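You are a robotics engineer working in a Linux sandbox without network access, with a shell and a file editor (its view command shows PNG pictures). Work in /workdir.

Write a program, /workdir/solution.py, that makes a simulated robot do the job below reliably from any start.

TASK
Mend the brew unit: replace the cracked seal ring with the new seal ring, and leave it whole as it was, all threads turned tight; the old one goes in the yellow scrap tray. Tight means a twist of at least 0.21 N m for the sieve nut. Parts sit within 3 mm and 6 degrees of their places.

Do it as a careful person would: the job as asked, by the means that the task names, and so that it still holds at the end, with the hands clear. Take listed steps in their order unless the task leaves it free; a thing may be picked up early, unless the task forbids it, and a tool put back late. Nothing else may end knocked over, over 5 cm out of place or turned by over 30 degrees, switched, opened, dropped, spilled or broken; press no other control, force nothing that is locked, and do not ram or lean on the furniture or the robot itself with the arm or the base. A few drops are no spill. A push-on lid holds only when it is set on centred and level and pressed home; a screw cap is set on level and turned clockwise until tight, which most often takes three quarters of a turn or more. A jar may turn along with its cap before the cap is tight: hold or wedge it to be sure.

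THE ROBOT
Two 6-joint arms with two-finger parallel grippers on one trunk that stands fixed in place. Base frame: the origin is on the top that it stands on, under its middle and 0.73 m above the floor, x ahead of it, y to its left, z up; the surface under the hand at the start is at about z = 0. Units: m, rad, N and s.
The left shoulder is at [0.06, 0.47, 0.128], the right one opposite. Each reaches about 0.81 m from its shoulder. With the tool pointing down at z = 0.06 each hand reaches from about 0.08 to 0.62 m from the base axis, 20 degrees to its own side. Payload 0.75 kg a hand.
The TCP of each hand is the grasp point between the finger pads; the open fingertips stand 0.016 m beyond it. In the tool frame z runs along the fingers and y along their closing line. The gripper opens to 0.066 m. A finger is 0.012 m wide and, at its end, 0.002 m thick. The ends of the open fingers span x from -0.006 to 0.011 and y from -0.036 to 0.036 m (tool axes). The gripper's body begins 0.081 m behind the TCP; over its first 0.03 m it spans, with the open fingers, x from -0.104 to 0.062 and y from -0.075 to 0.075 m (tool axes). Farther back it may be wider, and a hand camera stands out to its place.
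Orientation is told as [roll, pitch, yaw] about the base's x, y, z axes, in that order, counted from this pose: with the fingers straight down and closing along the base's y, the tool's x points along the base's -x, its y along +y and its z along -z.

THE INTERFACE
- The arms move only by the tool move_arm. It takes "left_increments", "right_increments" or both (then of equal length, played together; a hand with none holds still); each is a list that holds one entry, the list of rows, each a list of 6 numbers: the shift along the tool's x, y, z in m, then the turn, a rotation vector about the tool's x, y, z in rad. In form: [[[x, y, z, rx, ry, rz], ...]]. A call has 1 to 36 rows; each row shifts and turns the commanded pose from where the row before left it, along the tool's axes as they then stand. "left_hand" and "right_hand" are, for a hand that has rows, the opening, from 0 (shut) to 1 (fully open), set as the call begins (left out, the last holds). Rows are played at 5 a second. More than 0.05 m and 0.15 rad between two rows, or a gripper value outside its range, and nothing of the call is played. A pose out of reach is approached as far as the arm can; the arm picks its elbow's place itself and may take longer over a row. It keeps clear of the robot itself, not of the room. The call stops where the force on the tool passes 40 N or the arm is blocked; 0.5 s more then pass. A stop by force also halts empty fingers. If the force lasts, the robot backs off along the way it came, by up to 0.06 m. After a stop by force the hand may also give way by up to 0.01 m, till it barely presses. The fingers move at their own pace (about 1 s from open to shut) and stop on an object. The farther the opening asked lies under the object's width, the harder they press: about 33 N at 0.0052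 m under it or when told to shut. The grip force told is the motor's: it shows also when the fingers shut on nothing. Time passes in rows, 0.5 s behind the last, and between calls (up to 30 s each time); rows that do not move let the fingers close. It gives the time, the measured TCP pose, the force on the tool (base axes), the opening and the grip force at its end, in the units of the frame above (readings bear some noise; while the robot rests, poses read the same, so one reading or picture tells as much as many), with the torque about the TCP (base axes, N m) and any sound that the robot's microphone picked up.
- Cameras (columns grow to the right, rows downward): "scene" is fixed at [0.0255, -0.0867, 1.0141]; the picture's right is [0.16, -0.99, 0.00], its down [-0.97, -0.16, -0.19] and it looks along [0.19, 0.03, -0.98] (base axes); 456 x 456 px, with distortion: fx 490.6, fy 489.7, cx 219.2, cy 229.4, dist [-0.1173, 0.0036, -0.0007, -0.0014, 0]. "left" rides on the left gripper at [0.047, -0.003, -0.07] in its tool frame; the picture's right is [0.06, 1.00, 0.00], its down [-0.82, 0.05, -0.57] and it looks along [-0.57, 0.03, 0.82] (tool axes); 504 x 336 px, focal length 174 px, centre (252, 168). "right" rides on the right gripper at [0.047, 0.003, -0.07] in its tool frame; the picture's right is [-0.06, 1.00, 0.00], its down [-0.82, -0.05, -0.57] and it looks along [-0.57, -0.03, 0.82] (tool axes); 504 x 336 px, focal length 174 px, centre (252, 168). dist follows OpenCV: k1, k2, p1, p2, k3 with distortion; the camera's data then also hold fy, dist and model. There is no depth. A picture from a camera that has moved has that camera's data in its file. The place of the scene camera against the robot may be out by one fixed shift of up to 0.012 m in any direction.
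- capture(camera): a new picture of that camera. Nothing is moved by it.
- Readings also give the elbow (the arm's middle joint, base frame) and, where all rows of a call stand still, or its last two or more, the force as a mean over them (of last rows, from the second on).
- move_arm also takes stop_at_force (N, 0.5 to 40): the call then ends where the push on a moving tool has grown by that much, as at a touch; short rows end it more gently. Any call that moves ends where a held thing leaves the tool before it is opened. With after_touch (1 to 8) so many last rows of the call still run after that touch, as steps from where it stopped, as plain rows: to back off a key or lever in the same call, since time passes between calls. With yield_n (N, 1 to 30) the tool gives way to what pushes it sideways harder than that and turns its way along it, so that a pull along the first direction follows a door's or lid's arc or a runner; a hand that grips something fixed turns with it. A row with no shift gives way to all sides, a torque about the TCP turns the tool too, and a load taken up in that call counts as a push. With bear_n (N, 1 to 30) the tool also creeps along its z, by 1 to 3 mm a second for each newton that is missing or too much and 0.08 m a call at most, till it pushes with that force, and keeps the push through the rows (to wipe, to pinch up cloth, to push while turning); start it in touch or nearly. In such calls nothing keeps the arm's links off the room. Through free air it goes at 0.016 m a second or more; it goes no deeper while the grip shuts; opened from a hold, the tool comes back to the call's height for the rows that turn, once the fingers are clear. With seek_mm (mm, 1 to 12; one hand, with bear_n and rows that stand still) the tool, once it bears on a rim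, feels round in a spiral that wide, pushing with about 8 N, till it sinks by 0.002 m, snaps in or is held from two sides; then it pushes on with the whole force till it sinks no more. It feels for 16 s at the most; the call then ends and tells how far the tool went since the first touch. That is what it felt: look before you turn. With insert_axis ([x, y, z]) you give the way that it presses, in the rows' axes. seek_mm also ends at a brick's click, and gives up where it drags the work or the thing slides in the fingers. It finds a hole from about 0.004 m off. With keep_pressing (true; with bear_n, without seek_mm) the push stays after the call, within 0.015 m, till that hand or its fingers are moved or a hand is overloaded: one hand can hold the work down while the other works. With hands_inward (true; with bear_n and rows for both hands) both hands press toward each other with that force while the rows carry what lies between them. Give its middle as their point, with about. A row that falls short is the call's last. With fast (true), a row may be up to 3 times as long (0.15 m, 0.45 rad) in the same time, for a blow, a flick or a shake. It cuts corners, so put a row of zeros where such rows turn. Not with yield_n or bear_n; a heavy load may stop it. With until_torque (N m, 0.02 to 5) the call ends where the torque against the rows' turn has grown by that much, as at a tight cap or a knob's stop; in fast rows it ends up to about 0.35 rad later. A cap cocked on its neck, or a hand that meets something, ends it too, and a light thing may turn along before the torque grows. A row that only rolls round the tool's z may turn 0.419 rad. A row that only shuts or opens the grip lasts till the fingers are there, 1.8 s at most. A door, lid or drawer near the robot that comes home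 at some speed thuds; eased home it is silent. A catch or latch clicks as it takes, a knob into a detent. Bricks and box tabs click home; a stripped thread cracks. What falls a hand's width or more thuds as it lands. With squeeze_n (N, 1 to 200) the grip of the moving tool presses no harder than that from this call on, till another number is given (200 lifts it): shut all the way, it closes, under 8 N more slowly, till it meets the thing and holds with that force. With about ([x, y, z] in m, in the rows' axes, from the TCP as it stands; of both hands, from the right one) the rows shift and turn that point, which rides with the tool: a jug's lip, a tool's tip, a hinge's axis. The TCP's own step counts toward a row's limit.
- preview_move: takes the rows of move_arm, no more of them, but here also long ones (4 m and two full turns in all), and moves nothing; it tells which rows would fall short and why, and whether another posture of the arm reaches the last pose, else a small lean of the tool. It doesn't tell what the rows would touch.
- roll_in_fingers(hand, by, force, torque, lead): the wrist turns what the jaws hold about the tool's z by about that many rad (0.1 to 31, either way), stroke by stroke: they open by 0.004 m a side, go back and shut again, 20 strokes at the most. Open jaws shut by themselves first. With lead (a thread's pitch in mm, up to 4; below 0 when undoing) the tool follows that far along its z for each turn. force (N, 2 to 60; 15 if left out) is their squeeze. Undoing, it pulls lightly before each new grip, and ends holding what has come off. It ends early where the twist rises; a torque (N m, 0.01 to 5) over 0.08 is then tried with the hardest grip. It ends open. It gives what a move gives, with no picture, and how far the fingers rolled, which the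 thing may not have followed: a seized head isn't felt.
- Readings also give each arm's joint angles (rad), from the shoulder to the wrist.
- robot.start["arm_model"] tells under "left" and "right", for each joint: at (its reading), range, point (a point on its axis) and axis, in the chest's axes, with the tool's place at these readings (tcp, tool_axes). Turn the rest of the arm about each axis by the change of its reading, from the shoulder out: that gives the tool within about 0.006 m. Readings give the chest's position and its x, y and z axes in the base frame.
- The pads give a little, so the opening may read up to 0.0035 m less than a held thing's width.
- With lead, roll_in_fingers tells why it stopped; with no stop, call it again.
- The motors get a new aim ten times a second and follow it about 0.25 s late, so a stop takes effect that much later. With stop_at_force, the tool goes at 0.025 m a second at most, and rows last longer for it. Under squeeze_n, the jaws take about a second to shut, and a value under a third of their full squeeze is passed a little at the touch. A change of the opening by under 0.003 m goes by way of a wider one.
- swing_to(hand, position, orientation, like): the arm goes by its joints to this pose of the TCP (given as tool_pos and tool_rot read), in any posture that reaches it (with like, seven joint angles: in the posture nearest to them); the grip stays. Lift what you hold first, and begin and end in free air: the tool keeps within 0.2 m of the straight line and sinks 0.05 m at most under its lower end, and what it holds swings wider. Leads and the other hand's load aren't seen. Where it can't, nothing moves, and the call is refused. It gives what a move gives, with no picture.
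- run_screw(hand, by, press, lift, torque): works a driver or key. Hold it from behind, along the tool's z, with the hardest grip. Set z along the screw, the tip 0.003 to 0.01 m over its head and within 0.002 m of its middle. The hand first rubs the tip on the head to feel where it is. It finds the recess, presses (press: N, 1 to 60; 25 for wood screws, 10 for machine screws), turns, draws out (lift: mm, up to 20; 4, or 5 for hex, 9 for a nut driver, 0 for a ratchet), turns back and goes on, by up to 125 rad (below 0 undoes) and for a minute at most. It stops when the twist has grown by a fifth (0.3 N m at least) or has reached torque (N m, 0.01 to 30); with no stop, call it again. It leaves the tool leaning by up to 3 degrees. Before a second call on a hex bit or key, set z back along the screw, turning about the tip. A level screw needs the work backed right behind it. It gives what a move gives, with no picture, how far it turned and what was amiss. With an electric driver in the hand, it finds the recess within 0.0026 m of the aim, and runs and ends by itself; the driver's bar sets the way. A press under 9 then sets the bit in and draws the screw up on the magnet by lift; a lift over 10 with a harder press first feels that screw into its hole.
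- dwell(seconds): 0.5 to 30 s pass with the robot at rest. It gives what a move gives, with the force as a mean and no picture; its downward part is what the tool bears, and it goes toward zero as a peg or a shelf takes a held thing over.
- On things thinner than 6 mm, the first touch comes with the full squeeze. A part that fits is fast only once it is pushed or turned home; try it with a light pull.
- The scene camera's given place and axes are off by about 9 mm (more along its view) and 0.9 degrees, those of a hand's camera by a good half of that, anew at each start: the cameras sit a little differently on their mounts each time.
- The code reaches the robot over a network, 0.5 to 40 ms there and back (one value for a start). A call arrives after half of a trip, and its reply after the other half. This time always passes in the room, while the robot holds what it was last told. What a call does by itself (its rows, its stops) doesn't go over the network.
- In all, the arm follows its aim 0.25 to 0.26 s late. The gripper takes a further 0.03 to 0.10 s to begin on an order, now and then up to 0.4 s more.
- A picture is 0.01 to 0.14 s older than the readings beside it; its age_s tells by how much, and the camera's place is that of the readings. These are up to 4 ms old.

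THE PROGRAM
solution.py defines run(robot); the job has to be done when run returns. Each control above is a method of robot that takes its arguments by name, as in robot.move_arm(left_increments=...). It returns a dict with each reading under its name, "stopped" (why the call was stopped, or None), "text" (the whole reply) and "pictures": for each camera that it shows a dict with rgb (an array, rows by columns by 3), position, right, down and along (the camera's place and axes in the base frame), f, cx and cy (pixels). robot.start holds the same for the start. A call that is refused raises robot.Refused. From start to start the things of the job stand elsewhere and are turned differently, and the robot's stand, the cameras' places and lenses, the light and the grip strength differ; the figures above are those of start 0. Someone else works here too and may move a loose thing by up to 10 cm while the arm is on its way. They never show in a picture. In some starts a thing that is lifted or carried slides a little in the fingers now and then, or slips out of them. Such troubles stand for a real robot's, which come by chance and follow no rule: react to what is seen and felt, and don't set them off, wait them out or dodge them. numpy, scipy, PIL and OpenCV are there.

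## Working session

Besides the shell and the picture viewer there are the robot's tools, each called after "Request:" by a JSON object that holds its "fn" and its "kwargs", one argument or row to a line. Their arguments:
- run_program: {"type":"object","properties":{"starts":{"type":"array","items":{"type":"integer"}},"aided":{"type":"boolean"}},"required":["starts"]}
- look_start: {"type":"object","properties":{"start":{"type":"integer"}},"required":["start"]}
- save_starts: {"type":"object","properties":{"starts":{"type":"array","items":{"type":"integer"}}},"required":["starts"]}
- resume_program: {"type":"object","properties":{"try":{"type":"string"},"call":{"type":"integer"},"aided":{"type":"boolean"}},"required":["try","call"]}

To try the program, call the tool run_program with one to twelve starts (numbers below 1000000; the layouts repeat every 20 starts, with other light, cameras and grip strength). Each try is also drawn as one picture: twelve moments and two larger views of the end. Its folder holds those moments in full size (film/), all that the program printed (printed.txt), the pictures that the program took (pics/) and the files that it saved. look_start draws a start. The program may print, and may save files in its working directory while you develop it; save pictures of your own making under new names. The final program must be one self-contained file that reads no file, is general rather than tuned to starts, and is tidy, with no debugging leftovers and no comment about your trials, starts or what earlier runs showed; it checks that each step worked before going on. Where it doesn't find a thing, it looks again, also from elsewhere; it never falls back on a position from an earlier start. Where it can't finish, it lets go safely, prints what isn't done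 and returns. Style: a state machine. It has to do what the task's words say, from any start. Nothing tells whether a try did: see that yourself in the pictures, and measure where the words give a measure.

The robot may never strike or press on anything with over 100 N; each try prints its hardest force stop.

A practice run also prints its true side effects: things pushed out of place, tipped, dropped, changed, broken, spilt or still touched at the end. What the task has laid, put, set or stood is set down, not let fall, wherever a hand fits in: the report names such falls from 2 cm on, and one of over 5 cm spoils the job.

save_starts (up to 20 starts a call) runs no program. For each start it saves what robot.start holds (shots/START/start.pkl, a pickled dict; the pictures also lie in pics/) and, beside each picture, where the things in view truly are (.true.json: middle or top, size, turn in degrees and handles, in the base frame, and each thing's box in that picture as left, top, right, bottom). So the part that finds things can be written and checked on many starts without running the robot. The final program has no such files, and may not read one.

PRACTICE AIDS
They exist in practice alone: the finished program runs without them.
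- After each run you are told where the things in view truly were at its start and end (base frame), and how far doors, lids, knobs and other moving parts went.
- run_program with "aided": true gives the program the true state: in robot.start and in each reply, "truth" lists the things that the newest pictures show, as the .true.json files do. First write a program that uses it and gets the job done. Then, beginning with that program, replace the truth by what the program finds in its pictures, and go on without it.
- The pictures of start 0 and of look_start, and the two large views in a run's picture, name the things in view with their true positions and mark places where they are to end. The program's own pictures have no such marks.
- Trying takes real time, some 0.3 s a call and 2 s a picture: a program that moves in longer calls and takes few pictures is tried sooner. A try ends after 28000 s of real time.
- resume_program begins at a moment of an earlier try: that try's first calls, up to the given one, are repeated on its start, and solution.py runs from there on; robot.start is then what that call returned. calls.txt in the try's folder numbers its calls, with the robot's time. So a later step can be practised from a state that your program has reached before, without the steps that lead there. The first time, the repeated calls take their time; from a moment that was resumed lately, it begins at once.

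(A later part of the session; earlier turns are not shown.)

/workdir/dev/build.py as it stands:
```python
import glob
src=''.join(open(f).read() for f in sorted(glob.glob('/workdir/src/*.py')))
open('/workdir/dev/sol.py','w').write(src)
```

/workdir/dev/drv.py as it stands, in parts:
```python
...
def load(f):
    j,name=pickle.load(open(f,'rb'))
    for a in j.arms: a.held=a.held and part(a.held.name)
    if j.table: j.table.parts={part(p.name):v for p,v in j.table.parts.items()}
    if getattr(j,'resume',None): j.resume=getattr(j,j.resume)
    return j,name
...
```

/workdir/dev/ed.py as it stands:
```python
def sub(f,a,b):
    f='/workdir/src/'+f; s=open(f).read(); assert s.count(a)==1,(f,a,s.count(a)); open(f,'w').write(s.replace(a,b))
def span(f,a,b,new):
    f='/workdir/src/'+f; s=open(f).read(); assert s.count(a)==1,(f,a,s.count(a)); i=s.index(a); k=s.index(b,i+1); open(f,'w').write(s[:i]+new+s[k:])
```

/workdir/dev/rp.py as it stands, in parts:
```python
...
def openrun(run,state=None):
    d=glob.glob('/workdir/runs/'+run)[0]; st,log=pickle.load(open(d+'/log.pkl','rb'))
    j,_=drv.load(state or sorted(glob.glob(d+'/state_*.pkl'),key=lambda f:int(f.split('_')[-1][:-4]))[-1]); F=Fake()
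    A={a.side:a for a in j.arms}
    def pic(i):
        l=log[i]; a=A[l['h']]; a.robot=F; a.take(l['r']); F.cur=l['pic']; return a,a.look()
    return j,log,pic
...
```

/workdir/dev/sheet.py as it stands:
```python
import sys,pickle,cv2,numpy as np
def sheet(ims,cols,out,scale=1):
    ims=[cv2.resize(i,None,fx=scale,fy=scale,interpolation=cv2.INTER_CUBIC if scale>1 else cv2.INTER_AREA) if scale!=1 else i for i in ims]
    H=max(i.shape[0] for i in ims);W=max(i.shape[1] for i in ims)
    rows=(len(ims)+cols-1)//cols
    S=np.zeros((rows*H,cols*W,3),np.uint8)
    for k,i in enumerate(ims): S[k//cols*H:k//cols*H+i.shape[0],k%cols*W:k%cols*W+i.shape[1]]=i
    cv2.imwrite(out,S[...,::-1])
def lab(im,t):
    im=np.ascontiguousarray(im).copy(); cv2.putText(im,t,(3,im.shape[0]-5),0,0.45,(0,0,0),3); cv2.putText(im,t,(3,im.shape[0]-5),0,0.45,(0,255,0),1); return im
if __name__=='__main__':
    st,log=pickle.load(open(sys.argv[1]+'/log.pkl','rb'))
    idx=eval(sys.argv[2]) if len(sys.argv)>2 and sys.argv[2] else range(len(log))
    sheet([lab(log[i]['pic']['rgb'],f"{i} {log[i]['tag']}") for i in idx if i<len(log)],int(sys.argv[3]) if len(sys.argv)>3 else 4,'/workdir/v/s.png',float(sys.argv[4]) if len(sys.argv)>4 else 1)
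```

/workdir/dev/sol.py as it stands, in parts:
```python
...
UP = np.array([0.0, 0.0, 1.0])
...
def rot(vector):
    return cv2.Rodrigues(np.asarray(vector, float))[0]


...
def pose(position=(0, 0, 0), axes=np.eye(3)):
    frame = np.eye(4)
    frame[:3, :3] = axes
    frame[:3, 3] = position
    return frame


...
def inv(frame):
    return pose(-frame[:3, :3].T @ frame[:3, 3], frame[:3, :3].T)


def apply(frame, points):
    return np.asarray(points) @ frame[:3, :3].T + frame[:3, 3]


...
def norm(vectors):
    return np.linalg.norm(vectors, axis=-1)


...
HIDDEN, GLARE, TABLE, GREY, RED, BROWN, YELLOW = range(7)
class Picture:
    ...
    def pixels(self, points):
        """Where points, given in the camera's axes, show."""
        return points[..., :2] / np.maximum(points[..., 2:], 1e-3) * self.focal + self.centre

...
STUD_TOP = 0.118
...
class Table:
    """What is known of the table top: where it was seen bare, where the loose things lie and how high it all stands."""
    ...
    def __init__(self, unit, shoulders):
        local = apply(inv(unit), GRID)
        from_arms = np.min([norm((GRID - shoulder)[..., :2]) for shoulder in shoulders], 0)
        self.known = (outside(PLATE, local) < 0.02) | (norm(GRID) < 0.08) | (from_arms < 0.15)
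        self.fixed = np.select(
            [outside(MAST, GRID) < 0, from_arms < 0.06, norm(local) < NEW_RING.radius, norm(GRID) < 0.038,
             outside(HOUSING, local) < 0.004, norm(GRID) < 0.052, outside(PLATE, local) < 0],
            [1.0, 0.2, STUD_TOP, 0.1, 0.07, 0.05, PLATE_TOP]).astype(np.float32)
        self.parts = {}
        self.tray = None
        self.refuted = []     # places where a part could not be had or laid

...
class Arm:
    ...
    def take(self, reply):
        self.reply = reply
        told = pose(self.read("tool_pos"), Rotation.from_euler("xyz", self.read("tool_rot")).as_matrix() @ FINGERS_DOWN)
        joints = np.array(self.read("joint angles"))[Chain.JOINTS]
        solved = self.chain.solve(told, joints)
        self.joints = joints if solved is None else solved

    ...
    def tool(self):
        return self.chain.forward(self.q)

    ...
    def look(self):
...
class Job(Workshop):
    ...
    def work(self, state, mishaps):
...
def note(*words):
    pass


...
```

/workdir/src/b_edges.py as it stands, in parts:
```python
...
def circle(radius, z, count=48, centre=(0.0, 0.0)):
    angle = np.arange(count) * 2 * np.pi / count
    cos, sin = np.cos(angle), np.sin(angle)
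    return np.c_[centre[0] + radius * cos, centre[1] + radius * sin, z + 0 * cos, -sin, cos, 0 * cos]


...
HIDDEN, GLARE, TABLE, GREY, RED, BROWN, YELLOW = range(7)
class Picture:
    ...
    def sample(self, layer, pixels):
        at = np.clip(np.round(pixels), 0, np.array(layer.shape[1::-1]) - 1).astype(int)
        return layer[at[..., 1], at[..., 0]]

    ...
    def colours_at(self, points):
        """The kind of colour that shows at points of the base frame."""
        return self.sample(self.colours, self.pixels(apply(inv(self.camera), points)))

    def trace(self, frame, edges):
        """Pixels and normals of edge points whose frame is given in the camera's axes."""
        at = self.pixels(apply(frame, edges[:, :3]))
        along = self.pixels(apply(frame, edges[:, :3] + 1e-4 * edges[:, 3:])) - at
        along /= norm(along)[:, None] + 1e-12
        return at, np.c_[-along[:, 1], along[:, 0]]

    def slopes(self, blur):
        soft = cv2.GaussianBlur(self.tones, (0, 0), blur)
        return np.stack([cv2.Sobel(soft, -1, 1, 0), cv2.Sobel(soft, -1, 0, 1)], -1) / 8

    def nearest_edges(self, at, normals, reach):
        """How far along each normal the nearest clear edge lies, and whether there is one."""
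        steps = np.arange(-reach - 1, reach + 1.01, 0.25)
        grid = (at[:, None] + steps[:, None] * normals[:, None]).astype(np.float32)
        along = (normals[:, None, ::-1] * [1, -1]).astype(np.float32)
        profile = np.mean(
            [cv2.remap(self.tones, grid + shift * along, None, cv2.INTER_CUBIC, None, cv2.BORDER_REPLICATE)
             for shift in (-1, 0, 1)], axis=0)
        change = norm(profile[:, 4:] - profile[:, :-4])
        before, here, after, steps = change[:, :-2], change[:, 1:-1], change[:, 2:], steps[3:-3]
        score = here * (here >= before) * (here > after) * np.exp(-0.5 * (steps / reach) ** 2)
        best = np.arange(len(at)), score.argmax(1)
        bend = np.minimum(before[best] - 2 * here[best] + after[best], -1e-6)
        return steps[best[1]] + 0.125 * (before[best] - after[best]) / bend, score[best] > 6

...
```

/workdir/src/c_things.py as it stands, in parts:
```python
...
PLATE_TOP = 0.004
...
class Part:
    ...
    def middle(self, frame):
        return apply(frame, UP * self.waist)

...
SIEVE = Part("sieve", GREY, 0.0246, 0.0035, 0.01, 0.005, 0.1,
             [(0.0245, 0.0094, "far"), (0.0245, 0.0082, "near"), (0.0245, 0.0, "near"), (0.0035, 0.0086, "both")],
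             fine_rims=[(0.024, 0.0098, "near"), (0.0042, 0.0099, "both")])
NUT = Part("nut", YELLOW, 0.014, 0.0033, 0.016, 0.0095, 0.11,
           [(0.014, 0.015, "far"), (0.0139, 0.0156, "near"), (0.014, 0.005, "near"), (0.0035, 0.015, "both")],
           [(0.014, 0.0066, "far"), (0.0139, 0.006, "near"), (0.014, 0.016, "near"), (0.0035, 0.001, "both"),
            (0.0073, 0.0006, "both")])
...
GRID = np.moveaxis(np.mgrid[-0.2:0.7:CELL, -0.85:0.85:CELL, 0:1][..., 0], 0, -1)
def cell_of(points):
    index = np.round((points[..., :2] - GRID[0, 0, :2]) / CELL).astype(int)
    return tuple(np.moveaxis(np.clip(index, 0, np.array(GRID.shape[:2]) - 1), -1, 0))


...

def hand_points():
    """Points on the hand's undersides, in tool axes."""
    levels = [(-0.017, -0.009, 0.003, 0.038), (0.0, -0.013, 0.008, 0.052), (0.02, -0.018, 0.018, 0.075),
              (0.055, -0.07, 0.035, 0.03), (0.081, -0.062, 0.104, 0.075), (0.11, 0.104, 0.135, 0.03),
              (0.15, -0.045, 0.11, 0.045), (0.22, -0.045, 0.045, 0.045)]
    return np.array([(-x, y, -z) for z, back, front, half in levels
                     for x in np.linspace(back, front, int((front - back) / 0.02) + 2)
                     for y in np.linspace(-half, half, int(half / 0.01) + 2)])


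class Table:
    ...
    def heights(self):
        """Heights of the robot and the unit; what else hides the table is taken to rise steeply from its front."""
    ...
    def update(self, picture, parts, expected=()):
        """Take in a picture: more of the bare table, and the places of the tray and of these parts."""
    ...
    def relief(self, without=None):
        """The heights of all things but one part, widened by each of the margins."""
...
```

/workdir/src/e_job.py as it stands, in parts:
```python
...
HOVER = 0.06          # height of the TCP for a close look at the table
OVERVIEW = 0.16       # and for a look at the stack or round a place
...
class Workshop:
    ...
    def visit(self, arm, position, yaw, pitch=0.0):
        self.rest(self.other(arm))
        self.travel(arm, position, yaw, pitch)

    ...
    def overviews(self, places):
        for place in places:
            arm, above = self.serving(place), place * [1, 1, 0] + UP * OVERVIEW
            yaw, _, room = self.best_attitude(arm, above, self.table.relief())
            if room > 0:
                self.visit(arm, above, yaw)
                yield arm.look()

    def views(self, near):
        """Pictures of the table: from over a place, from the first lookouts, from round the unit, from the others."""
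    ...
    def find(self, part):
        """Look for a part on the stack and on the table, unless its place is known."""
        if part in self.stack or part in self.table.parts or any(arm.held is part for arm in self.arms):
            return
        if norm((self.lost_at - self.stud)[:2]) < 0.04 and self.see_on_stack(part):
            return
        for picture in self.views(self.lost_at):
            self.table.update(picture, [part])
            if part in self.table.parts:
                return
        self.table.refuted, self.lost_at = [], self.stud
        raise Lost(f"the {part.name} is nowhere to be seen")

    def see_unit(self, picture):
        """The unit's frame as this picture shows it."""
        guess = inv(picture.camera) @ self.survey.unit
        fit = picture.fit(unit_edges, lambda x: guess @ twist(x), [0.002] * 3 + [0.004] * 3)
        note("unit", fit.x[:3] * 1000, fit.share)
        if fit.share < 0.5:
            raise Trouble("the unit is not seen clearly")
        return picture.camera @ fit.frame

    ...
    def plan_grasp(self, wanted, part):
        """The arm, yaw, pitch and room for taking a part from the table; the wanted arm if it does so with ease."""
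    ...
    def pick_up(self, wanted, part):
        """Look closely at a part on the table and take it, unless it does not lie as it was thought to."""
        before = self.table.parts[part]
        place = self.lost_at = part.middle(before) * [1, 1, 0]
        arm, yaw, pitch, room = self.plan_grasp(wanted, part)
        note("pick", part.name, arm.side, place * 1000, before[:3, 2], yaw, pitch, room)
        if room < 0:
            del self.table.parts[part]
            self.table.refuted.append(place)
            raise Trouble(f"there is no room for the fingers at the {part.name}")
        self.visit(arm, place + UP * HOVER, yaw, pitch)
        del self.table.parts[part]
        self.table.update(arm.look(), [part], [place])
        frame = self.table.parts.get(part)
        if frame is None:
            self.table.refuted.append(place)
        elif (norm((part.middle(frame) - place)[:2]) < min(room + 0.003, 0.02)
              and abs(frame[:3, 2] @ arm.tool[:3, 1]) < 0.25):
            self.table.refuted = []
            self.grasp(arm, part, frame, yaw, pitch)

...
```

```bash
cd /workdir/dev; cat > /tmp/e1.py <<'EOF'
import sys; sys.path.insert(0,'/workdir/dev')
from ed import sub,span
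sub('c_things.py','''def hand_points():''','''class EdgeSearch:
    """The search for a ring or the sieve that stands on its edge.

    The sieve then mirrors the table and one picture tells little, so votes for its outline are summed over pictures.
    """

    AXES = [rot(UP * yaw) @ rot([0, tilt, 0]) for yaw in np.arange(16) * np.pi / 16 for tilt in (-1.15, 1.15, 1.57)]
    ODDS = 0.18                # what a fair view must bring for a place to gain
    LIKELY, SURE = 0.3, 0.9    # sums of votes

    def __init__(self, part, relief, region=True):
        self.part, self.heights = part, relief[..., 0]
        middles = GRID + UP * (np.minimum(relief[..., :1], PLATE_TOP) + part.radius - 0.001)
        self.middles = middles[region & (relief[..., 1] < 2 * part.radius)]
        self.votes = np.zeros((len(self.AXES), len(self.middles)), np.float32)

    def add(self, picture):
        part, eye = self.part, picture.camera[:3, 3]
        tops = picture.colours_at(self.middles + UP * part.radius)
        shown = np.flatnonzero((tops != HIDDEN) & (norm(self.middles - eye) < min(0.55, 2 * eye[2])))
        sight = np.linspace(self.middles[shown], eye, 30)
        shown = shown[(self.heights[cell_of(sight)] < sight[..., 2]).all(0)]
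        tinged = shown[np.isin(tops[shown], [part.colour, GLARE])]
        towards = (eye - self.middles) / norm(eye - self.middles)[:, None]
        grain = picture.grain()
        for votes, axes in zip(self.votes, self.AXES):
            facing = towards @ axes[:, 2]
            rim = (circle(part.radius, 0, 20).reshape(-1, 3) @ axes.T).reshape(-1, 6)
            front = np.sign(facing[tinged])[:, None, None] * np.r_[axes[:, 2] * part.waist, 0, 0, 0]
            edges = np.concatenate([rim + front, rim[rim[:, 2] > 0.3 * part.radius] - front], 1)
            edges[..., :3] += self.middles[tinged, None]
            at, normals = picture.trace(inv(picture.camera), edges.reshape(-1, 6))
            wanted = ((normals @ [1, -1j]) ** 2).reshape(edges.shape[:2])
            curved = wanted - wanted.mean(1, keepdims=True)
            votes[tinged] += (picture.sample(grain, at).reshape(curved.shape) * curved).real.mean(1)
            votes[shown] -= self.ODDS * np.minimum(2 * np.abs(facing[shown]), 1)

    def best(self, least):
        """The frame with the most votes, or None if they are too few."""
        if self.votes.max(initial=0) < least:
            return None
        way, place = np.unravel_index(self.votes.argmax(), self.votes.shape)
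        note("edge", self.votes.max(), self.middles[place] * 1000, self.AXES[way][:, 2] * 100)
        return pose(self.middles[place], self.AXES[way]) @ pose(-UP * self.part.waist)


def hand_points():''')
sub('b_edges.py','''    def nearest_edges(self''','''    def grain(self):
        """Each pixel's edge as a complex number: its clearness, up to 1, at twice the angle of its normal."""
        squares = (self.slopes(1.2) @ [1, 1j]) ** 2
        return squares.sum(2) / (np.abs(squares).sum(2) + 4) * self.free

    def nearest_edges(self''')
EOF
python3 /tmp/e1.py; python3 build.py; cat > s7.py <<'EOF'
from rp import *
import time,sys
S=pickle.load(open('/tmp/standing.pkl','rb')); last=None
if len(sys.argv)>1: EdgeSearch.ODDS=float(sys.argv[1])
for run,G in itertools.groupby(S,lambda s:s[0].split('_')[0]):
    G=list(G)[:25]; E=EdgeSearch(SIEVE,G[0][1].relief()); M=E.middles; print(run,end=': '); t=time.time()
    for name,table,p,c in G:
        p.tones=np.sqrt(p.rgb.astype(np.float32)*255); E.add(p); B=E.votes.max(0)
        d=norm((M-c)[:,:2]) if c is not None else 1+0*B
        print('%d/%d'%(100*B[d<.02].max(initial=0),100*B[d>.045].max()),end=' ')
    F=E.best(0); print('false at',M[d>.045][B[d>.045].argmax()][:2]*1000,'best',SIEVE.middle(F)*1000,F[:3,2]*100,'%.1f s/pic'%((time.time()-t)/len(G)))
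EOF
python3 s7.py
```

```text
23: 32/49 34/54 51/83 66/83 93/92 93/92 91/92 98/92 98/134 98/134 120/201 120/201 136/201 157/227 176/227 196/291 216/291 216/291 216/291 216/291 216/291 214/291 214/291 228/291 240/291 false at [527.5 267.5] best [527.5 267.5  27.6] [-91.3   0.   40.8] 0.8 s/pic
64: 0/31 29/41 48/62 48/71 84/124 84/106 84/98 84/96 112/127 116/127 116/156 144/156 157/197 157/197 181/264 181/264 206/264 206/264 206/264 206/264 206/264 206/264 false at [522.5 352.5] best [522.5 352.5  27.6] [-91.3   0.   40.8] 1.1 s/pic
65: 32/49 49/53 49/53 49/85 49/85 80/85 90/85 108/85 108/85 108/104 108/144 123/144 169/144 176/144 176/180 178/180 178/203 false at [267.5 280. ] best [267.5 280.   27.6] [-84.3 -34.9  40.8] 0.7 s/pic
66: 0/41 0/51 0/63 0/68 0/91 0/91 0/117 0/117 0/163 0/202 0/202 0/202 3/202 3/229 3/229 34/259 34/259 28/313 28/313 28/336 28/336 28/336 28/336 28/336 false at [337.5 212.5] best [337.5 212.5  27.6] [-84.3 -34.9  40.8] 1.1 s/pic
67: 0/30 0/40 0/60 0/57 55/59 55/59 55/52 55/91 55/91 55/91 55/90 55/90 96/82 96/101 96/101 96/157 87/157 127/157 127/157 127/157 127/157 127/157 127/157 127/157 false at [395. 320.] best [395.  320.   27.6] [-91.3   0.   40.8] 1.0 s/pic
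60: 0/64 0/110 0/112 0/139 0/139 0/139 0/139 0/139 0/185 0/185 0/248 0/248 0/248 0/274 0/274 0/305 0/305 0/345 0/345 0/387 0/387 0/387 0/387 0/406 false at [452.5 215. ] best [452.5 215.   27.6] [-75.9 -50.7  40.8] 0.9 s/pic
61: 0/65 0/130 0/124 0/149 0/175 0/175 0/175 0/175 0/195 0/241 0/241 0/235 0/239 0/240 0/240 0/240 0/269 0/269 0/280 0/280 0/314 0/314 0/356 0/356 0/389 false at [435. 210.] best [435.  210.   27.6] [-91.3   0.   40.8] 0.8 s/pic
68: 0/58 0/58 0/91 0/91 0/91 0/91 0/91 0/91 0/135 0/135 0/142 0/142 0/172 0/172 0/225 0/225 0/225 0/225 0/225 0/225 0/225 0/225 0/225 false at [547.5 332.5] best [547.5 332.5  27.6] [-84.3 -34.9  40.8] 0.9 s/pic
103: 8/68 41/97 38/97 32/97 32/97 32/97 32/97 28/160 28/160 28/221 28/221 26/221 24/266 15/320 15/320 24/320 24/320 24/320 24/320 24/320 24/320 24/320 24/385 24/413 24/413 false at [532.5 280. ] best [532.5 280.   27.6] [-89.5 -17.8  40.8] 0.8 s/pic
```

```bash
cd /workdir/dev; cat > /tmp/e2.py <<'EOF'
import sys; sys.path.insert(0,'/workdir/dev')
from ed import sub,span
sub('c_things.py','(relief[..., 1] < 2 * part.radius)','(relief[..., 1] <= PLATE_TOP)')
span('c_things.py','        tops = picture.colours_at(self.middles','        towards =','''        pixels = picture.pixels(apply(inv(picture.camera), self.middles))
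        shown = np.flatnonzero(picture.sample(picture.free, pixels) & (norm(self.middles - eye) < min(0.55, 2 * eye[2])))
        sight = np.linspace(self.middles[shown], eye, 30)
        shown = shown[(self.heights[cell_of(sight)] < sight[..., 2]).all(0)]
        tops = picture.colours_at(self.middles[shown, None] + circle(0.005, part.radius, 6)[:, :3])
        tinged = shown[np.isin(tops, [part.colour, GLARE]).any(1) & (tops != YELLOW).all(1)]
''')
EOF
python3 /tmp/e2.py; python3 build.py; python3 s7.py
```

```text
23: 32/16 41/35 59/35 69/36 99/43 99/36 100/35 102/33 102/30 102/30 127/30 127/30 136/38 162/33 185/33 200/32 223/32 223/32 223/32 214/27 214/38 213/38 213/38 219/39 231/39 false at [495.  80.] best [217.5 112.5  23.6] [-89.5  17.8  40.8] 1.0 s/pic
64: 0/21 29/32 48/26 48/61 84/106 84/102 84/87 84/70 112/70 116/70 116/70 144/70 157/101 157/154 181/154 181/154 206/154 206/146 206/138 206/135 206/135 206/98 false at [ 160. -135.] best [327.5 277.5  23.6] [98.1 19.5  0.1] 1.2 s/pic
65: 32/18 49/37 49/49 49/49 49/40 80/40 90/40 108/40 108/40 108/40 108/40 123/40 169/68 176/79 176/79 178/79 178/79 false at [60.  -7.5] best [102.5 237.5  23.6] [-98.1  19.5   0.1] 0.7 s/pic
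66: 0/19 0/29 0/31 0/41 0/59 0/51 0/49 0/58 0/43 0/43 0/51 0/53 2/44 2/44 2/44 24/44 24/44 23/44 23/39 23/39 23/39 23/39 23/39 23/39 false at [157.5 -25. ] best [157.5 -25.   27.6] [89.5 17.8 40.8] 1.2 s/pic
67: 0/25 0/34 0/32 0/30 49/39 49/39 49/36 49/32 49/35 49/35 49/35 49/35 34/36 34/42 34/31 34/37 28/37 61/37 61/37 61/39 61/43 61/43 61/43 61/43 false at [57.5 -5. ] best [372.5 480.   23.6] [-19.5  98.1   0.1] 1.1 s/pic
60: 0/36 0/36 0/36 0/56 0/44 0/39 0/36 0/33 0/25 0/25 0/38 0/36 0/36 0/46 0/46 0/45 0/45 0/50 0/50 0/38 0/33 0/33 0/34 0/34 false at [ 125.  -492.5] best [ 125.  -492.5   23.6] [-84.3  34.9  40.8] 0.9 s/pic
61: 0/22 0/37 0/36 0/36 0/36 0/36 0/36 0/36 0/44 0/44 0/44 0/44 0/39 0/55 0/55 0/55 0/52 0/52 0/72 0/104 0/104 0/104 0/104 0/106 0/106 false at [  70. -145.] best [  70.  -145.    23.6] [55.6 83.1  0.1] 0.8 s/pic
68: 0/26 0/30 0/47 0/44 0/46 0/43 0/34 0/34 0/34 0/34 0/39 0/39 0/54 0/54 0/54 0/54 0/55 0/55 0/60 0/55 0/55 0/55 0/55 false at [557.5  10. ] best [557.5  10.   23.6] [ 84.3 -34.9  40.8] 0.9 s/pic
103: 11/40 47/40 55/28 54/29 54/29 54/29 54/29 47/26 47/30 47/38 47/38 39/37 37/36 57/36 57/36 67/40 67/40 67/28 67/25 67/26 67/26 67/38 67/38 67/38 74/38 false at [ 140. -475.] best [325.  152.5  27.6] [ 0.  91.3 40.8] 0.9 s/pic
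```

```bash
cd /workdir/dev; cat > /tmp/e3.py <<'EOF'
import sys; sys.path.insert(0,'/workdir/dev')
from ed import sub,span
span('c_things.py','    def __init__(self, part, relief, region','    def best(self, least)','''    def __init__(self, part, relief, region=True):
        self.part, self.heights = part, relief[..., 0]
        middles = GRID + UP * (relief[..., :1] + part.radius - 0.001)
        self.middles = middles[region & (relief[..., 1] <= PLATE_TOP)]
        stable = [(axes[2, 2] < 0.1) | (relief[cell_of(self.middles - 0.02 * axes[:, 2])][:, 1] > 0.012)
                  for axes in self.AXES]
        self.votes = np.where(stable, 0.0, -np.inf)

    def add(self, picture):
        eye, grain = picture.camera[:3, 3], picture.grain(self.part.colour)
        pixels = picture.pixels(apply(inv(picture.camera), self.middles))
        ranges = norm(eye - self.middles)
        shown = (picture.sample(picture.free, pixels) > 0) & (ranges < min(0.55, 2 * eye[2]))
        sight = np.linspace(self.middles[shown], eye, 30)
        shown[shown] = (self.heights[cell_of(sight)] < sight[..., 2]).all(0)
        busy = shown & (picture.sample(cv2.blur(np.abs(grain), (21, 21)), pixels) > 0.1)
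        for votes, axes in zip(self.votes, self.AXES):
            facing = (eye - self.middles) @ axes[:, 2] / ranges
            tried = busy & np.isfinite(votes)
            edges = self.outlines(self.middles[tried], axes, np.sign(facing[tried]))
            at, normals = picture.trace(inv(picture.camera), edges.reshape(-1, 6))
            wanted = ((normals @ [1, -1j]) ** 2).reshape(edges.shape[:2])
            wanted -= wanted.mean(1, keepdims=True)     # so that straight lines bring nothing
            votes[tried] += (picture.sample(grain, at).reshape(wanted.shape) * wanted).real.mean(1)
            votes[shown] -= self.ODDS * np.minimum(2 * np.abs(facing[shown]), 1)

    def outlines(self, middles, axes, sides):
        """For each place, the edge of the face on the given side and the top of the other face's."""
        rim = (circle(self.part.radius, 0, 20).reshape(-1, 3) @ axes.T).reshape(-1, 6)
        front = sides[:, None, None] * np.r_[axes[:, 2] * self.part.waist, 0, 0, 0]
        edges = np.concatenate([rim + front, rim[rim[:, 2] > 0.3 * self.part.radius] - front], 1)
        return edges + np.c_[middles, 0 * middles][:, None]

''')
span('b_edges.py','    def grain(self','    def nearest_edges','''    def grain(self, colour):
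        """Each pixel's edge as a complex number: its clearness, up to 1, at twice the angle of its normal.

        Things of another warm colour than the given one are left out.
        """
        others = cv2.dilate(((self.colours > GREY) & (self.colours != colour)).astype(np.uint8), np.ones((5, 5)))
        squares = (self.slopes(1.2) @ [1, 1j]) ** 2
        return squares.sum(2) / (np.abs(squares).sum(2) + 4) * (self.free > others)

''')
EOF
python3 /tmp/e3.py; python3 build.py; python3 s7.py
```

```text
23: 24/16 24/35 32/35 44/35 61/47 61/45 69/37 74/35 74/27 74/27 81/30 81/27 93/37 106/38 120/40 144/38 145/38 145/33 145/33 145/28 145/36 152/36 152/36 153/36 166/36 false at [ 135. -475.] best [215.  112.5  23.6] [-98.1  19.5   0.1] 1.6 s/pic
64: 0/21 22/28 42/28 42/28 79/28 79/28 79/28 79/29 112/29 111/28 111/28 144/28 157/38 157/52 181/52 181/52 206/37 206/37 206/34 206/32 206/32 206/32 false at [305.  337.5] best [327.5 277.5  23.6] [98.1 19.5  0.1] 1.6 s/pic
65: 28/18 49/35 49/35 49/35 49/35 80/34 90/37 108/37 108/37 108/37 108/37 123/37 169/60 176/74 176/74 178/72 178/72 false at [ 60. -15.] best [102.5 237.5  23.6] [-98.1  19.5   0.1] 1.2 s/pic
66: 0/19 0/23 0/34 0/41 1/41 1/42 1/42 1/42 1/42 1/42 1/44 1/44 0/46 0/36 0/42 16/42 16/42 20/42 20/38 20/41 20/45 20/45 20/45 20/45 false at [57.5  5. ] best [227.5 485.   23.6] [-38.3  92.4   0.1] 1.6 s/pic
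67: 0/25 0/32 0/32 0/30 22/39 22/39 22/40 22/40 22/40 22/40 22/40 22/48 27/48 27/48 27/48 27/48 34/48 45/51 45/51 45/57 45/57 45/57 45/57 45/52 false at [557.5 -37.5] best [557.5 -37.5  23.6] [19.5 98.1  0.1] 1.6 s/pic
60: 0/20 0/28 0/36 0/36 0/40 0/37 0/32 0/32 0/27 0/24 0/38 0/34 0/34 0/35 0/39 0/39 0/39 0/39 0/32 0/32 0/32 0/32 0/32 0/32 false at [145. 475.] best [145.  475.   23.6] [-83.1  55.6   0.1] 1.6 s/pic
61: 0/22 0/26 0/25 0/25 0/25 0/32 0/25 0/32 0/31 0/31 0/31 0/31 0/31 0/31 0/49 0/40 0/40 0/40 0/40 0/43 0/43 0/43 0/47 0/47 0/47 false at [155. 455.] best [155.  455.   23.6] [-98.1  19.5   0.1] 1.5 s/pic
68: 0/26 0/30 0/25 0/31 0/43 0/43 0/33 0/21 0/20 0/20 0/36 0/28 0/28 0/35 0/36 0/36 0/41 0/41 0/43 0/36 0/36 0/36 0/36 false at [ 135. -490.] best [ 135.  -490.    23.6] [55.6 83.1  0.1] 1.6 s/pic
103: 33/40 60/40 92/28 110/26 110/26 110/32 110/32 144/26 144/23 144/22 144/19 165/19 188/32 220/32 220/32 231/27 231/27 231/25 231/26 231/26 231/26 231/38 231/38 231/38 271/38 false at [ 140. -475.] best [280.  152.5  27.6] [17.8 89.5 40.8] 1.4 s/pic
```

```bash
cd /workdir/dev; cat > /tmp/e4.py <<'EOF'
import sys; sys.path.insert(0,'/workdir/dev')
from ed import sub,span
sub('c_things.py','LIKELY, SURE = 0.3, 0.9    # sums of votes','LIKELY, SURE = 0.2, 0.8    # sums of votes')
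sub('c_things.py','''    def best(self, least):''','''    def viewpoints(self):
        """Places round the likeliest ones, for a closer look."""
        votes = self.votes.max(0)
        for _ in range(6):
            if votes.max(initial=0) > self.LIKELY:
                middle = self.middles[votes.argmax()]
                votes[norm(self.middles - middle) < 0.05] = 0
                yield from middle + circle(0.05, 0, 4)[:, :3]

    def best(self, least):''')
span('e_job.py','''        for picture in self.views(self.lost_at):''','''        self.table.refuted, self.lost_at = [], self.stud''','''        on_edge = EdgeSearch(part, self.table.relief(), part is not NUT)
        for picture in itertools.chain(self.views(self.lost_at), self.overviews(on_edge.viewpoints())):
            self.table.update(picture, [part])
            if part in self.table.parts:
                return
            on_edge.add(picture)
            frame = on_edge.best(EdgeSearch.SURE)
            if frame is not None:
                self.table.parts[part] = frame
                return
''')
sub('c_things.py','relief, region=True)','relief, region)')
sub('e_job.py','''        self.visit(arm, place + UP * HOVER, yaw, pitch)
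        del self.table.parts[part]
        self.table.update(arm.look(), [part], [place])
        frame = self.table.parts.get(part)
''','''        on_edge = part is not NUT and abs(before[2, 2]) < 0.5
        (self.look_at_standing if on_edge else self.look_at_lying)(arm, part, place, yaw, pitch)
        frame = self.table.parts.get(part)
''')
sub('e_job.py','''    def see_unit(self, picture):''','''    def look_at_lying(self, arm, part, place, yaw, pitch):
        """Bring the hand close over a part and note anew where it lies, if it is there."""
        self.visit(arm, place + UP * HOVER, yaw, pitch)
        del self.table.parts[part]
        self.table.update(arm.look(), [part], [place])

    def look_at_standing(self, arm, part, place, yaw, pitch):
        """The same for a part on its edge, which takes several views."""
        search = EdgeSearch(part, self.table.relief(without=part), norm(GRID - place) < 0.03)
        for offset in ([-0.05, 0.03, OVERVIEW], [-0.02, -0.04, OVERVIEW], [0, 0, HOVER + part.radius]):
            self.visit(arm, place + rot(UP * yaw) @ offset, yaw, pitch)
            search.add(arm.look())
        del self.table.parts[part]
        frame = search.best(EdgeSearch.LIKELY)
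        if frame is not None:
            self.table.parts[part] = frame

    def see_unit(self, picture):''')
EOF
python3 /tmp/e4.py; python3 build.py; cat > s8.py <<'EOF'
from rp import *
j,log,pic=openrun('048_start103','/workdir/runs/048_start103/state_169.pkl'); print(j.stud*1000,j.survey.place)
def plan(dx,dy,yaw,tilt):
    j.table.parts[SIEVE]=pose(j.stud+[dx/1000,dy/1000,.0276],rot(UP*yaw)@rot([0,tilt,0]))@pose(-UP*.005)
    a,*r=j.plan_grasp(j.worker,SIEVE); print(dx,dy,yaw,tilt,a.side,np.round(r,3).tolist())
print(np.array([280,152.5,0])-j.stud*1000)
for c in [(-22,60,1.37,1.15),(-22,57,1.37,1.15),(0,60,1.57,1.15),(20,60,1.57,1.15),(-55,0,3.14,1.15),(-55,-50,3.14,1.15),(55,0,0,1.15),(0,75,0,1.57),(0,75,.8,1.57),(-81,22,2.94,1.57)]: plan(*c)
EOF
python3 s8.py
```

```text
[300.4  94.5   0. ] [0.3 0.1 0. ]
[-20.4  58.    0. ]
-22 60 1.37 1.15 left [-1.661, -0.5, 0.0]
-22 57 1.37 1.15 left [-1.766, 0.0, -0.02]
0 60 1.57 1.15 left [-1.616, -0.4, 0.0]
20 60 1.57 1.15 left [-1.677, -0.2, 0.0]
-55 0 3.14 1.15 left [-0.008, -0.3, 0.0]
-55 -50 3.14 1.15 left [0.044, -0.4, 0.0]
55 0 0 1.15 left [-3.101, -0.4, 0.005]
0 75 0 1.57 left [0.008, 0.0, -0.02]
0 75 0.8 1.57 left [0.808, 0.0, -0.02]
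-81 22 2.94 1.57 left [-0.243, 0.0, 0.01]
```

```bash
cd /workdir/dev; cat > s9.py <<'EOF'
from rp import *
j,log,pic=openrun('047_start68'); U=j.survey.unit; C=[]
for i in range(len(log)):
    if log[i]['r'][log[i]['h']+'_width']<.06: continue
    a,p=pic(i); e=apply(inv(U),p.camera[:3,3]); u=p.pixels(apply(inv(p.camera)@U,[0,.04,.04]))
    if norm(e)<.3 and p.sample(p.free,u) and all(norm(e-c[1])>.03 for c in C): C.append((i,e,p))
ims=[]
for i,e,p in C[:8]:
    try: F=inv(p.camera)@j.see_unit(p)
    except Trouble: F=inv(p.camera)@U
    q=apply(F,[0,.025,.035]); u=p.pixels(q); r=.065*p.focal/q[2]; M=np.array([[190/r,0,190-u[0]*190/r],[0,190/r,190-u[1]*190/r]]); im=cv2.warpAffine(p.rgb,M,(380,380),flags=cv2.INTER_CUBIC)
    im=(255*(im/255)**.55).astype(np.uint8); X=.039
    P=np.array([[-X,-.05,.066],[-X,.02,.066],[-X,.047,.038],[X,.047,.038],[X,.02,.066],[X,-.05,.066]])
    for a_,b_ in zip(P,P[1:]):
        for v in p.pixels(apply(F,np.linspace(a_,b_,8))): cv2.circle(im,tuple((M@[*v,1]).round().astype(int)),1,(0,255,0),-1)
    ims.append(lab(im,f'{i} {e*1000}'))
sheet(ims,4,'/tmp/m.png')
EOF
python3 s9.py
```

```text
(no output)
```

View /tmp/m.png

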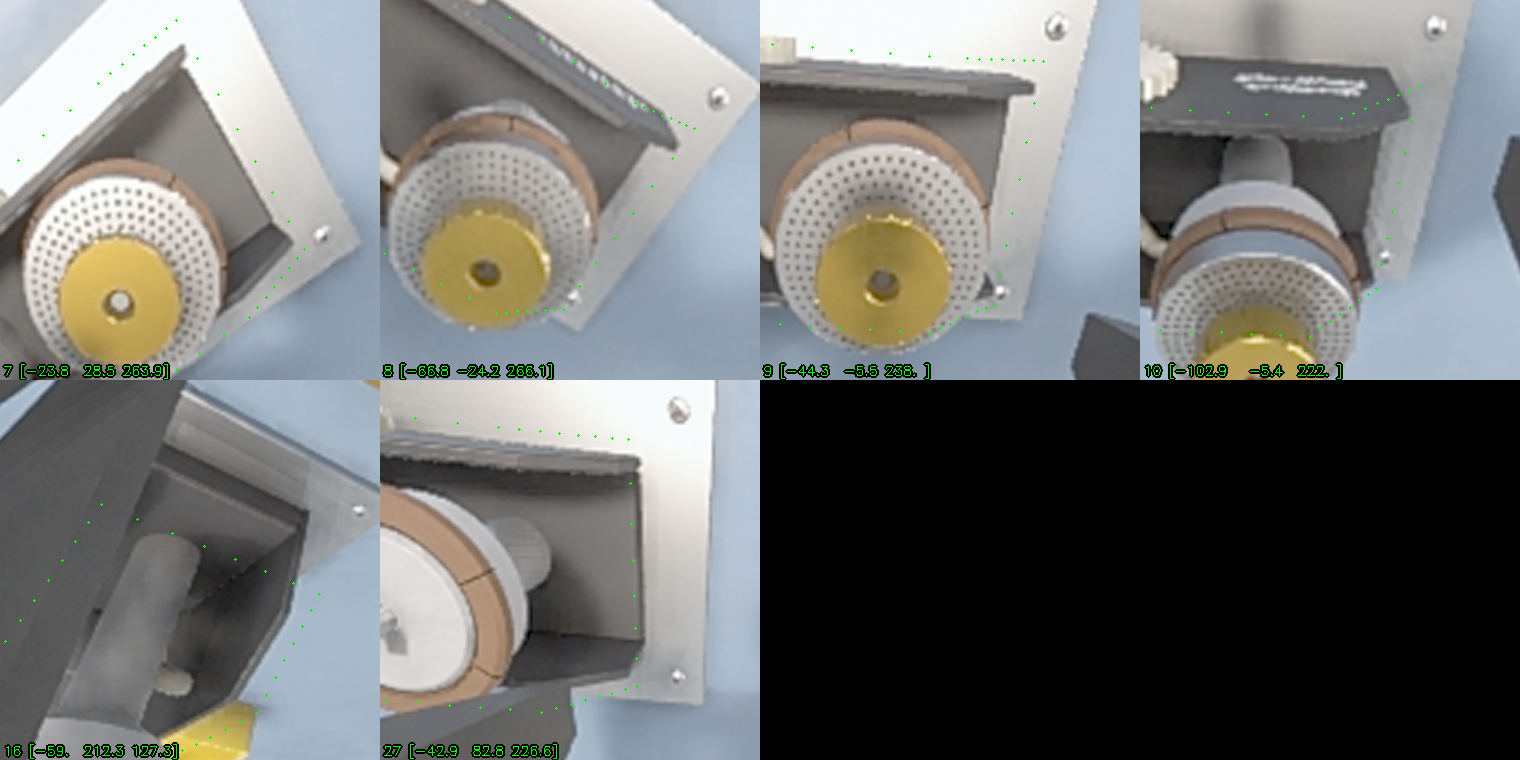

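```bash
cd /workdir/dev; cat > /tmp/e5.py <<'EOF'
import sys; sys.path.insert(0,'/workdir/dev')
from ed import sub,span
sub('c_things.py','''        self.fixed = np.select(''','''        walls = np.minimum(0.07, 0.09 - local[..., 1])
        self.fixed = np.select(''')
sub('c_things.py','[1.0, 0.2, STUD_TOP, 0.1, 0.07, 0.05, PLATE_TOP]','[1.0, 0.2, STUD_TOP, 0.1, walls, 0.05, PLATE_TOP]')
EOF
python3 /tmp/e5.py; python3 build.py; sed -i 's/^def plan/j.table.fixed=Table(j.survey.unit,[a.chain.shoulder for a in j.arms]).fixed\ndef plan/' s8.py; python3 s8.py
cat > res.py <<'EOF'
import sys; sys.path.insert(0,'/workdir/dev')
import drv,sol,numpy as np
from sol import *
def resume(robot,state,first):
    def fn(j,R,note):
        j.table.fixed=Table(j.survey.unit,[a.chain.shoulder for a in j.arms]).fixed
        for a in j.arms: a.take(robot.dwell(seconds=0.5)); a.aim=a.q; a.lean=np.zeros(6); a.held=None
        R.last=a.reply
        j.table.parts.pop(SIEVE,None); j.stack.pop(SIEVE,None); j.lost_at=j.worker.tool[:3,3]; j.table.refuted=[]
        j.work(getattr(j,first),(Trouble,R.Refused))
    drv.run(robot,state,fn)
EOF
cat > ../solution.py <<'EOF'
import sys; sys.path.insert(0,'/workdir/dev')
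import res
def run(robot): res.resume(robot,'/workdir/runs/048_start103/state_169.pkl','seat_sieve')
EOF
```

```text
[300.4  94.5   0. ] [0.3 0.1 0. ]
[-20.4  58.    0. ]
-22 60 1.37 1.15 left [-1.661, -0.1, 0.0]
-22 57 1.37 1.15 left [-1.766, 0.0, -0.02]
0 60 1.57 1.15 left [-1.616, -0.1, 0.0]
20 60 1.57 1.15 left [-1.677, 0.0, 0.0]
-55 0 3.14 1.15 left [-0.008, -0.3, 0.0]
-55 -50 3.14 1.15 left [0.044, -0.4, 0.0]
55 0 0 1.15 left [-3.101, -0.3, 0.005]
0 75 0 1.57 left [0.008, 0.0, -0.02]
0 75 0.8 1.57 left [0.808, 0.0, -0.02]
-81 22 2.94 1.57 left [-0.243, 0.0, 0.015]
```

Request:
{"fn": "resume_program", "kwargs": {
  "try": "045_start103",
  "call": 168,
  "aided": true
}}

```text
start 103: the program ran to its end; ended at 902 s after 305 calls; force stops 0; side effects: none; picture: runs/049_start103/film.png
truly, at the start (base frame, m): new seal ring middle [0.16, -0.044, 0.004], turned 22.0 degrees; shower sieve middle [0.31, 0.09, 0.105], turned -90.0 degrees; sieve nut middle [0.31, 0.09, 0.118], turned -90.0 degrees; cracked seal ring middle [0.31, 0.09, 0.096], turned -90.0 degrees; yellow scrap tray top [0.323, -0.271, 0.004], turned -78.0 degrees; scrap tray middle [0.323, -0.271, 0.013], turned -78.0 degrees; leaflet middle [0.611, 0.132, 0.133], turned -96.0 degrees
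truly, at the end (base frame, m): new seal ring middle [0.31, 0.09, 0.096], turned 22.0 degrees; shower sieve middle [0.31, 0.091, 0.105], turned -151.0 degrees; sieve nut middle [0.31, 0.09, 0.118], turned 10.0 degrees; cracked seal ring middle [0.322, -0.271, 0.008], turned 79.0 degrees; yellow scrap tray top [0.324, -0.271, 0.004], turned -78.0 degrees; scrap tray middle [0.324, -0.271, 0.013], turned -78.0 degrees
seat_sieve: there is no room for the fingers at the sieve
seat_sieve: there is no room for the fingers at the sieve
seat_sieve: the sieve is not in the hand
seat_sieve: the sieve is not in the hand
The brew unit is mended.
```

```bash
cd /workdir; cp dev/keep/solution_045.py solution.py; d=$(ls -d runs/* | tail -1); echo $d; grep -vE "lying|fits|unit " $d/notes.txt | sed -E 's/ +/ /g' | cut -c1-170 | head -40
```

```text
runs/049_start103
c0 p-1 t309 STATE seat_sieve 
c6 p2 t325 edge 0.91 [280. 152.5 27.6] [17.8 89.5 40.8] | new(309, 90, 96, 0) sieve(288, 147, 28, 115) nut(305, 229, 8, 0) old(322, -271, 8, 0) tray(324, -271, 13, 0)
c6 p2 t325 pick sieve left [280. 152.5 0. ] [0.2 0.9 0.4] -1.76 0.0 -0.02 
c6 p2 t325 TROUBLE there is no room for the fingers at the sieve 
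c6 p2 t325 STATE recover 
c10 p2 t330 STATE seat_sieve 
c16 p5 t356 edge 0.97 [277.5 152.5 27.6] [17.8 89.5 40.8] 
c16 p5 t356 pick sieve left [277.5 152.5 0. ] [0.2 0.9 0.4] 1.33 0.0 -0.02 
c16 p5 t356 TROUBLE there is no room for the fingers at the sieve 
c16 p5 t356 STATE recover 
c20 p5 t361 STATE seat_sieve 
c26 p8 t376 edge 1.05 [280. 152.5 27.6] [ 0. 91.3 40.8] 
c26 p8 t376 pick sieve left [280. 152.5 0. ] [0. 0.9 0.4] -1.56 -0.1 0.0 
c32 p11 t386 edge 1.48 [277.5 147.5 23.6] [ 0. 91.3 40.8] 
c32 p11 t386 pick sieve left [277.5 147.5 0. ] [0. 0.9 0.4] -1.47 -0.2 0.0 
c38 p14 t393 edge 0.84 [277.5 147.5 23.6] [ 0. 100. 0.1] 
c43 p14 t401 grasp sieve [ 0.2 0.2 -0.2] 
c45 p14 t404 turn sieve [220. 245. 0.] 0.35 1.37 -0.2 
c48 p14 t413 set [-0.4 -0.1 -1.5 -0.5 1.7 0.3] [-0.1, -0.9, 1.2] 
c54 p14 t424 grasp sieve [ 0.8 0.7 -1.2] 
c55 p14 t426 TROUBLE the sieve is not in the hand 
c55 p14 t426 STATE recover 
c59 p14 t431 STATE seat_sieve 
c61 p15 t434 pick sieve left [223.7 249.6 0. ] [0. 0. 1.] 0.17 0.0 0.04 
c65 p16 t441 grasp sieve [-0.5 -0.5 -0.1] 
c67 p16 t444 turn sieve [220. 245. 0.] 0.35 3.14 0.0 
c70 p16 t450 set [-0.5 -0.1 -0.5 -0.8 0.8 2.3] [0.3, -2.0, 3.4] 
c74 p16 t459 grasp sieve [0.2 0.3 0.4] 
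c76 p16 t462 turn sieve [220. 245. 0.] 0.35 2.35 0.78 
c79 p16 t470 set [ 0.9 0.3 0.8 -2.3 3.4 2.8] [4.9, 0.1, 8.1] 
c83 p16 t478 grasp sieve [ 0.7 0.2 -0.3] 
c85 p16 t482 TROUBLE the sieve is not in the hand 
c85 p16 t482 STATE recover 
c89 p16 t487 STATE seat_sieve 
c117 p28 t569 edge 1.09 [225. 250. 23.6] [100. 0. 0.1] 
c117 p28 t569 pick sieve left [225. 250. 0.] [1. 0. 0.] -0.02 0.0 0.04 
c123 p31 t579 edge 0.73 [222.5 250. 23.6] [100. 0. 0.1] 
c129 p31 t588 grasp sieve [-1. 0. -0.8] 
c131 p31 t591 turn sieve [220. 245. 0.] 0.35 -1.57 -0.0 
c134 p31 t597 set [-1.4 0.1 -0.6 -1. 5.2 -1.8] [-2.0, 1.1, 1.4] 
```

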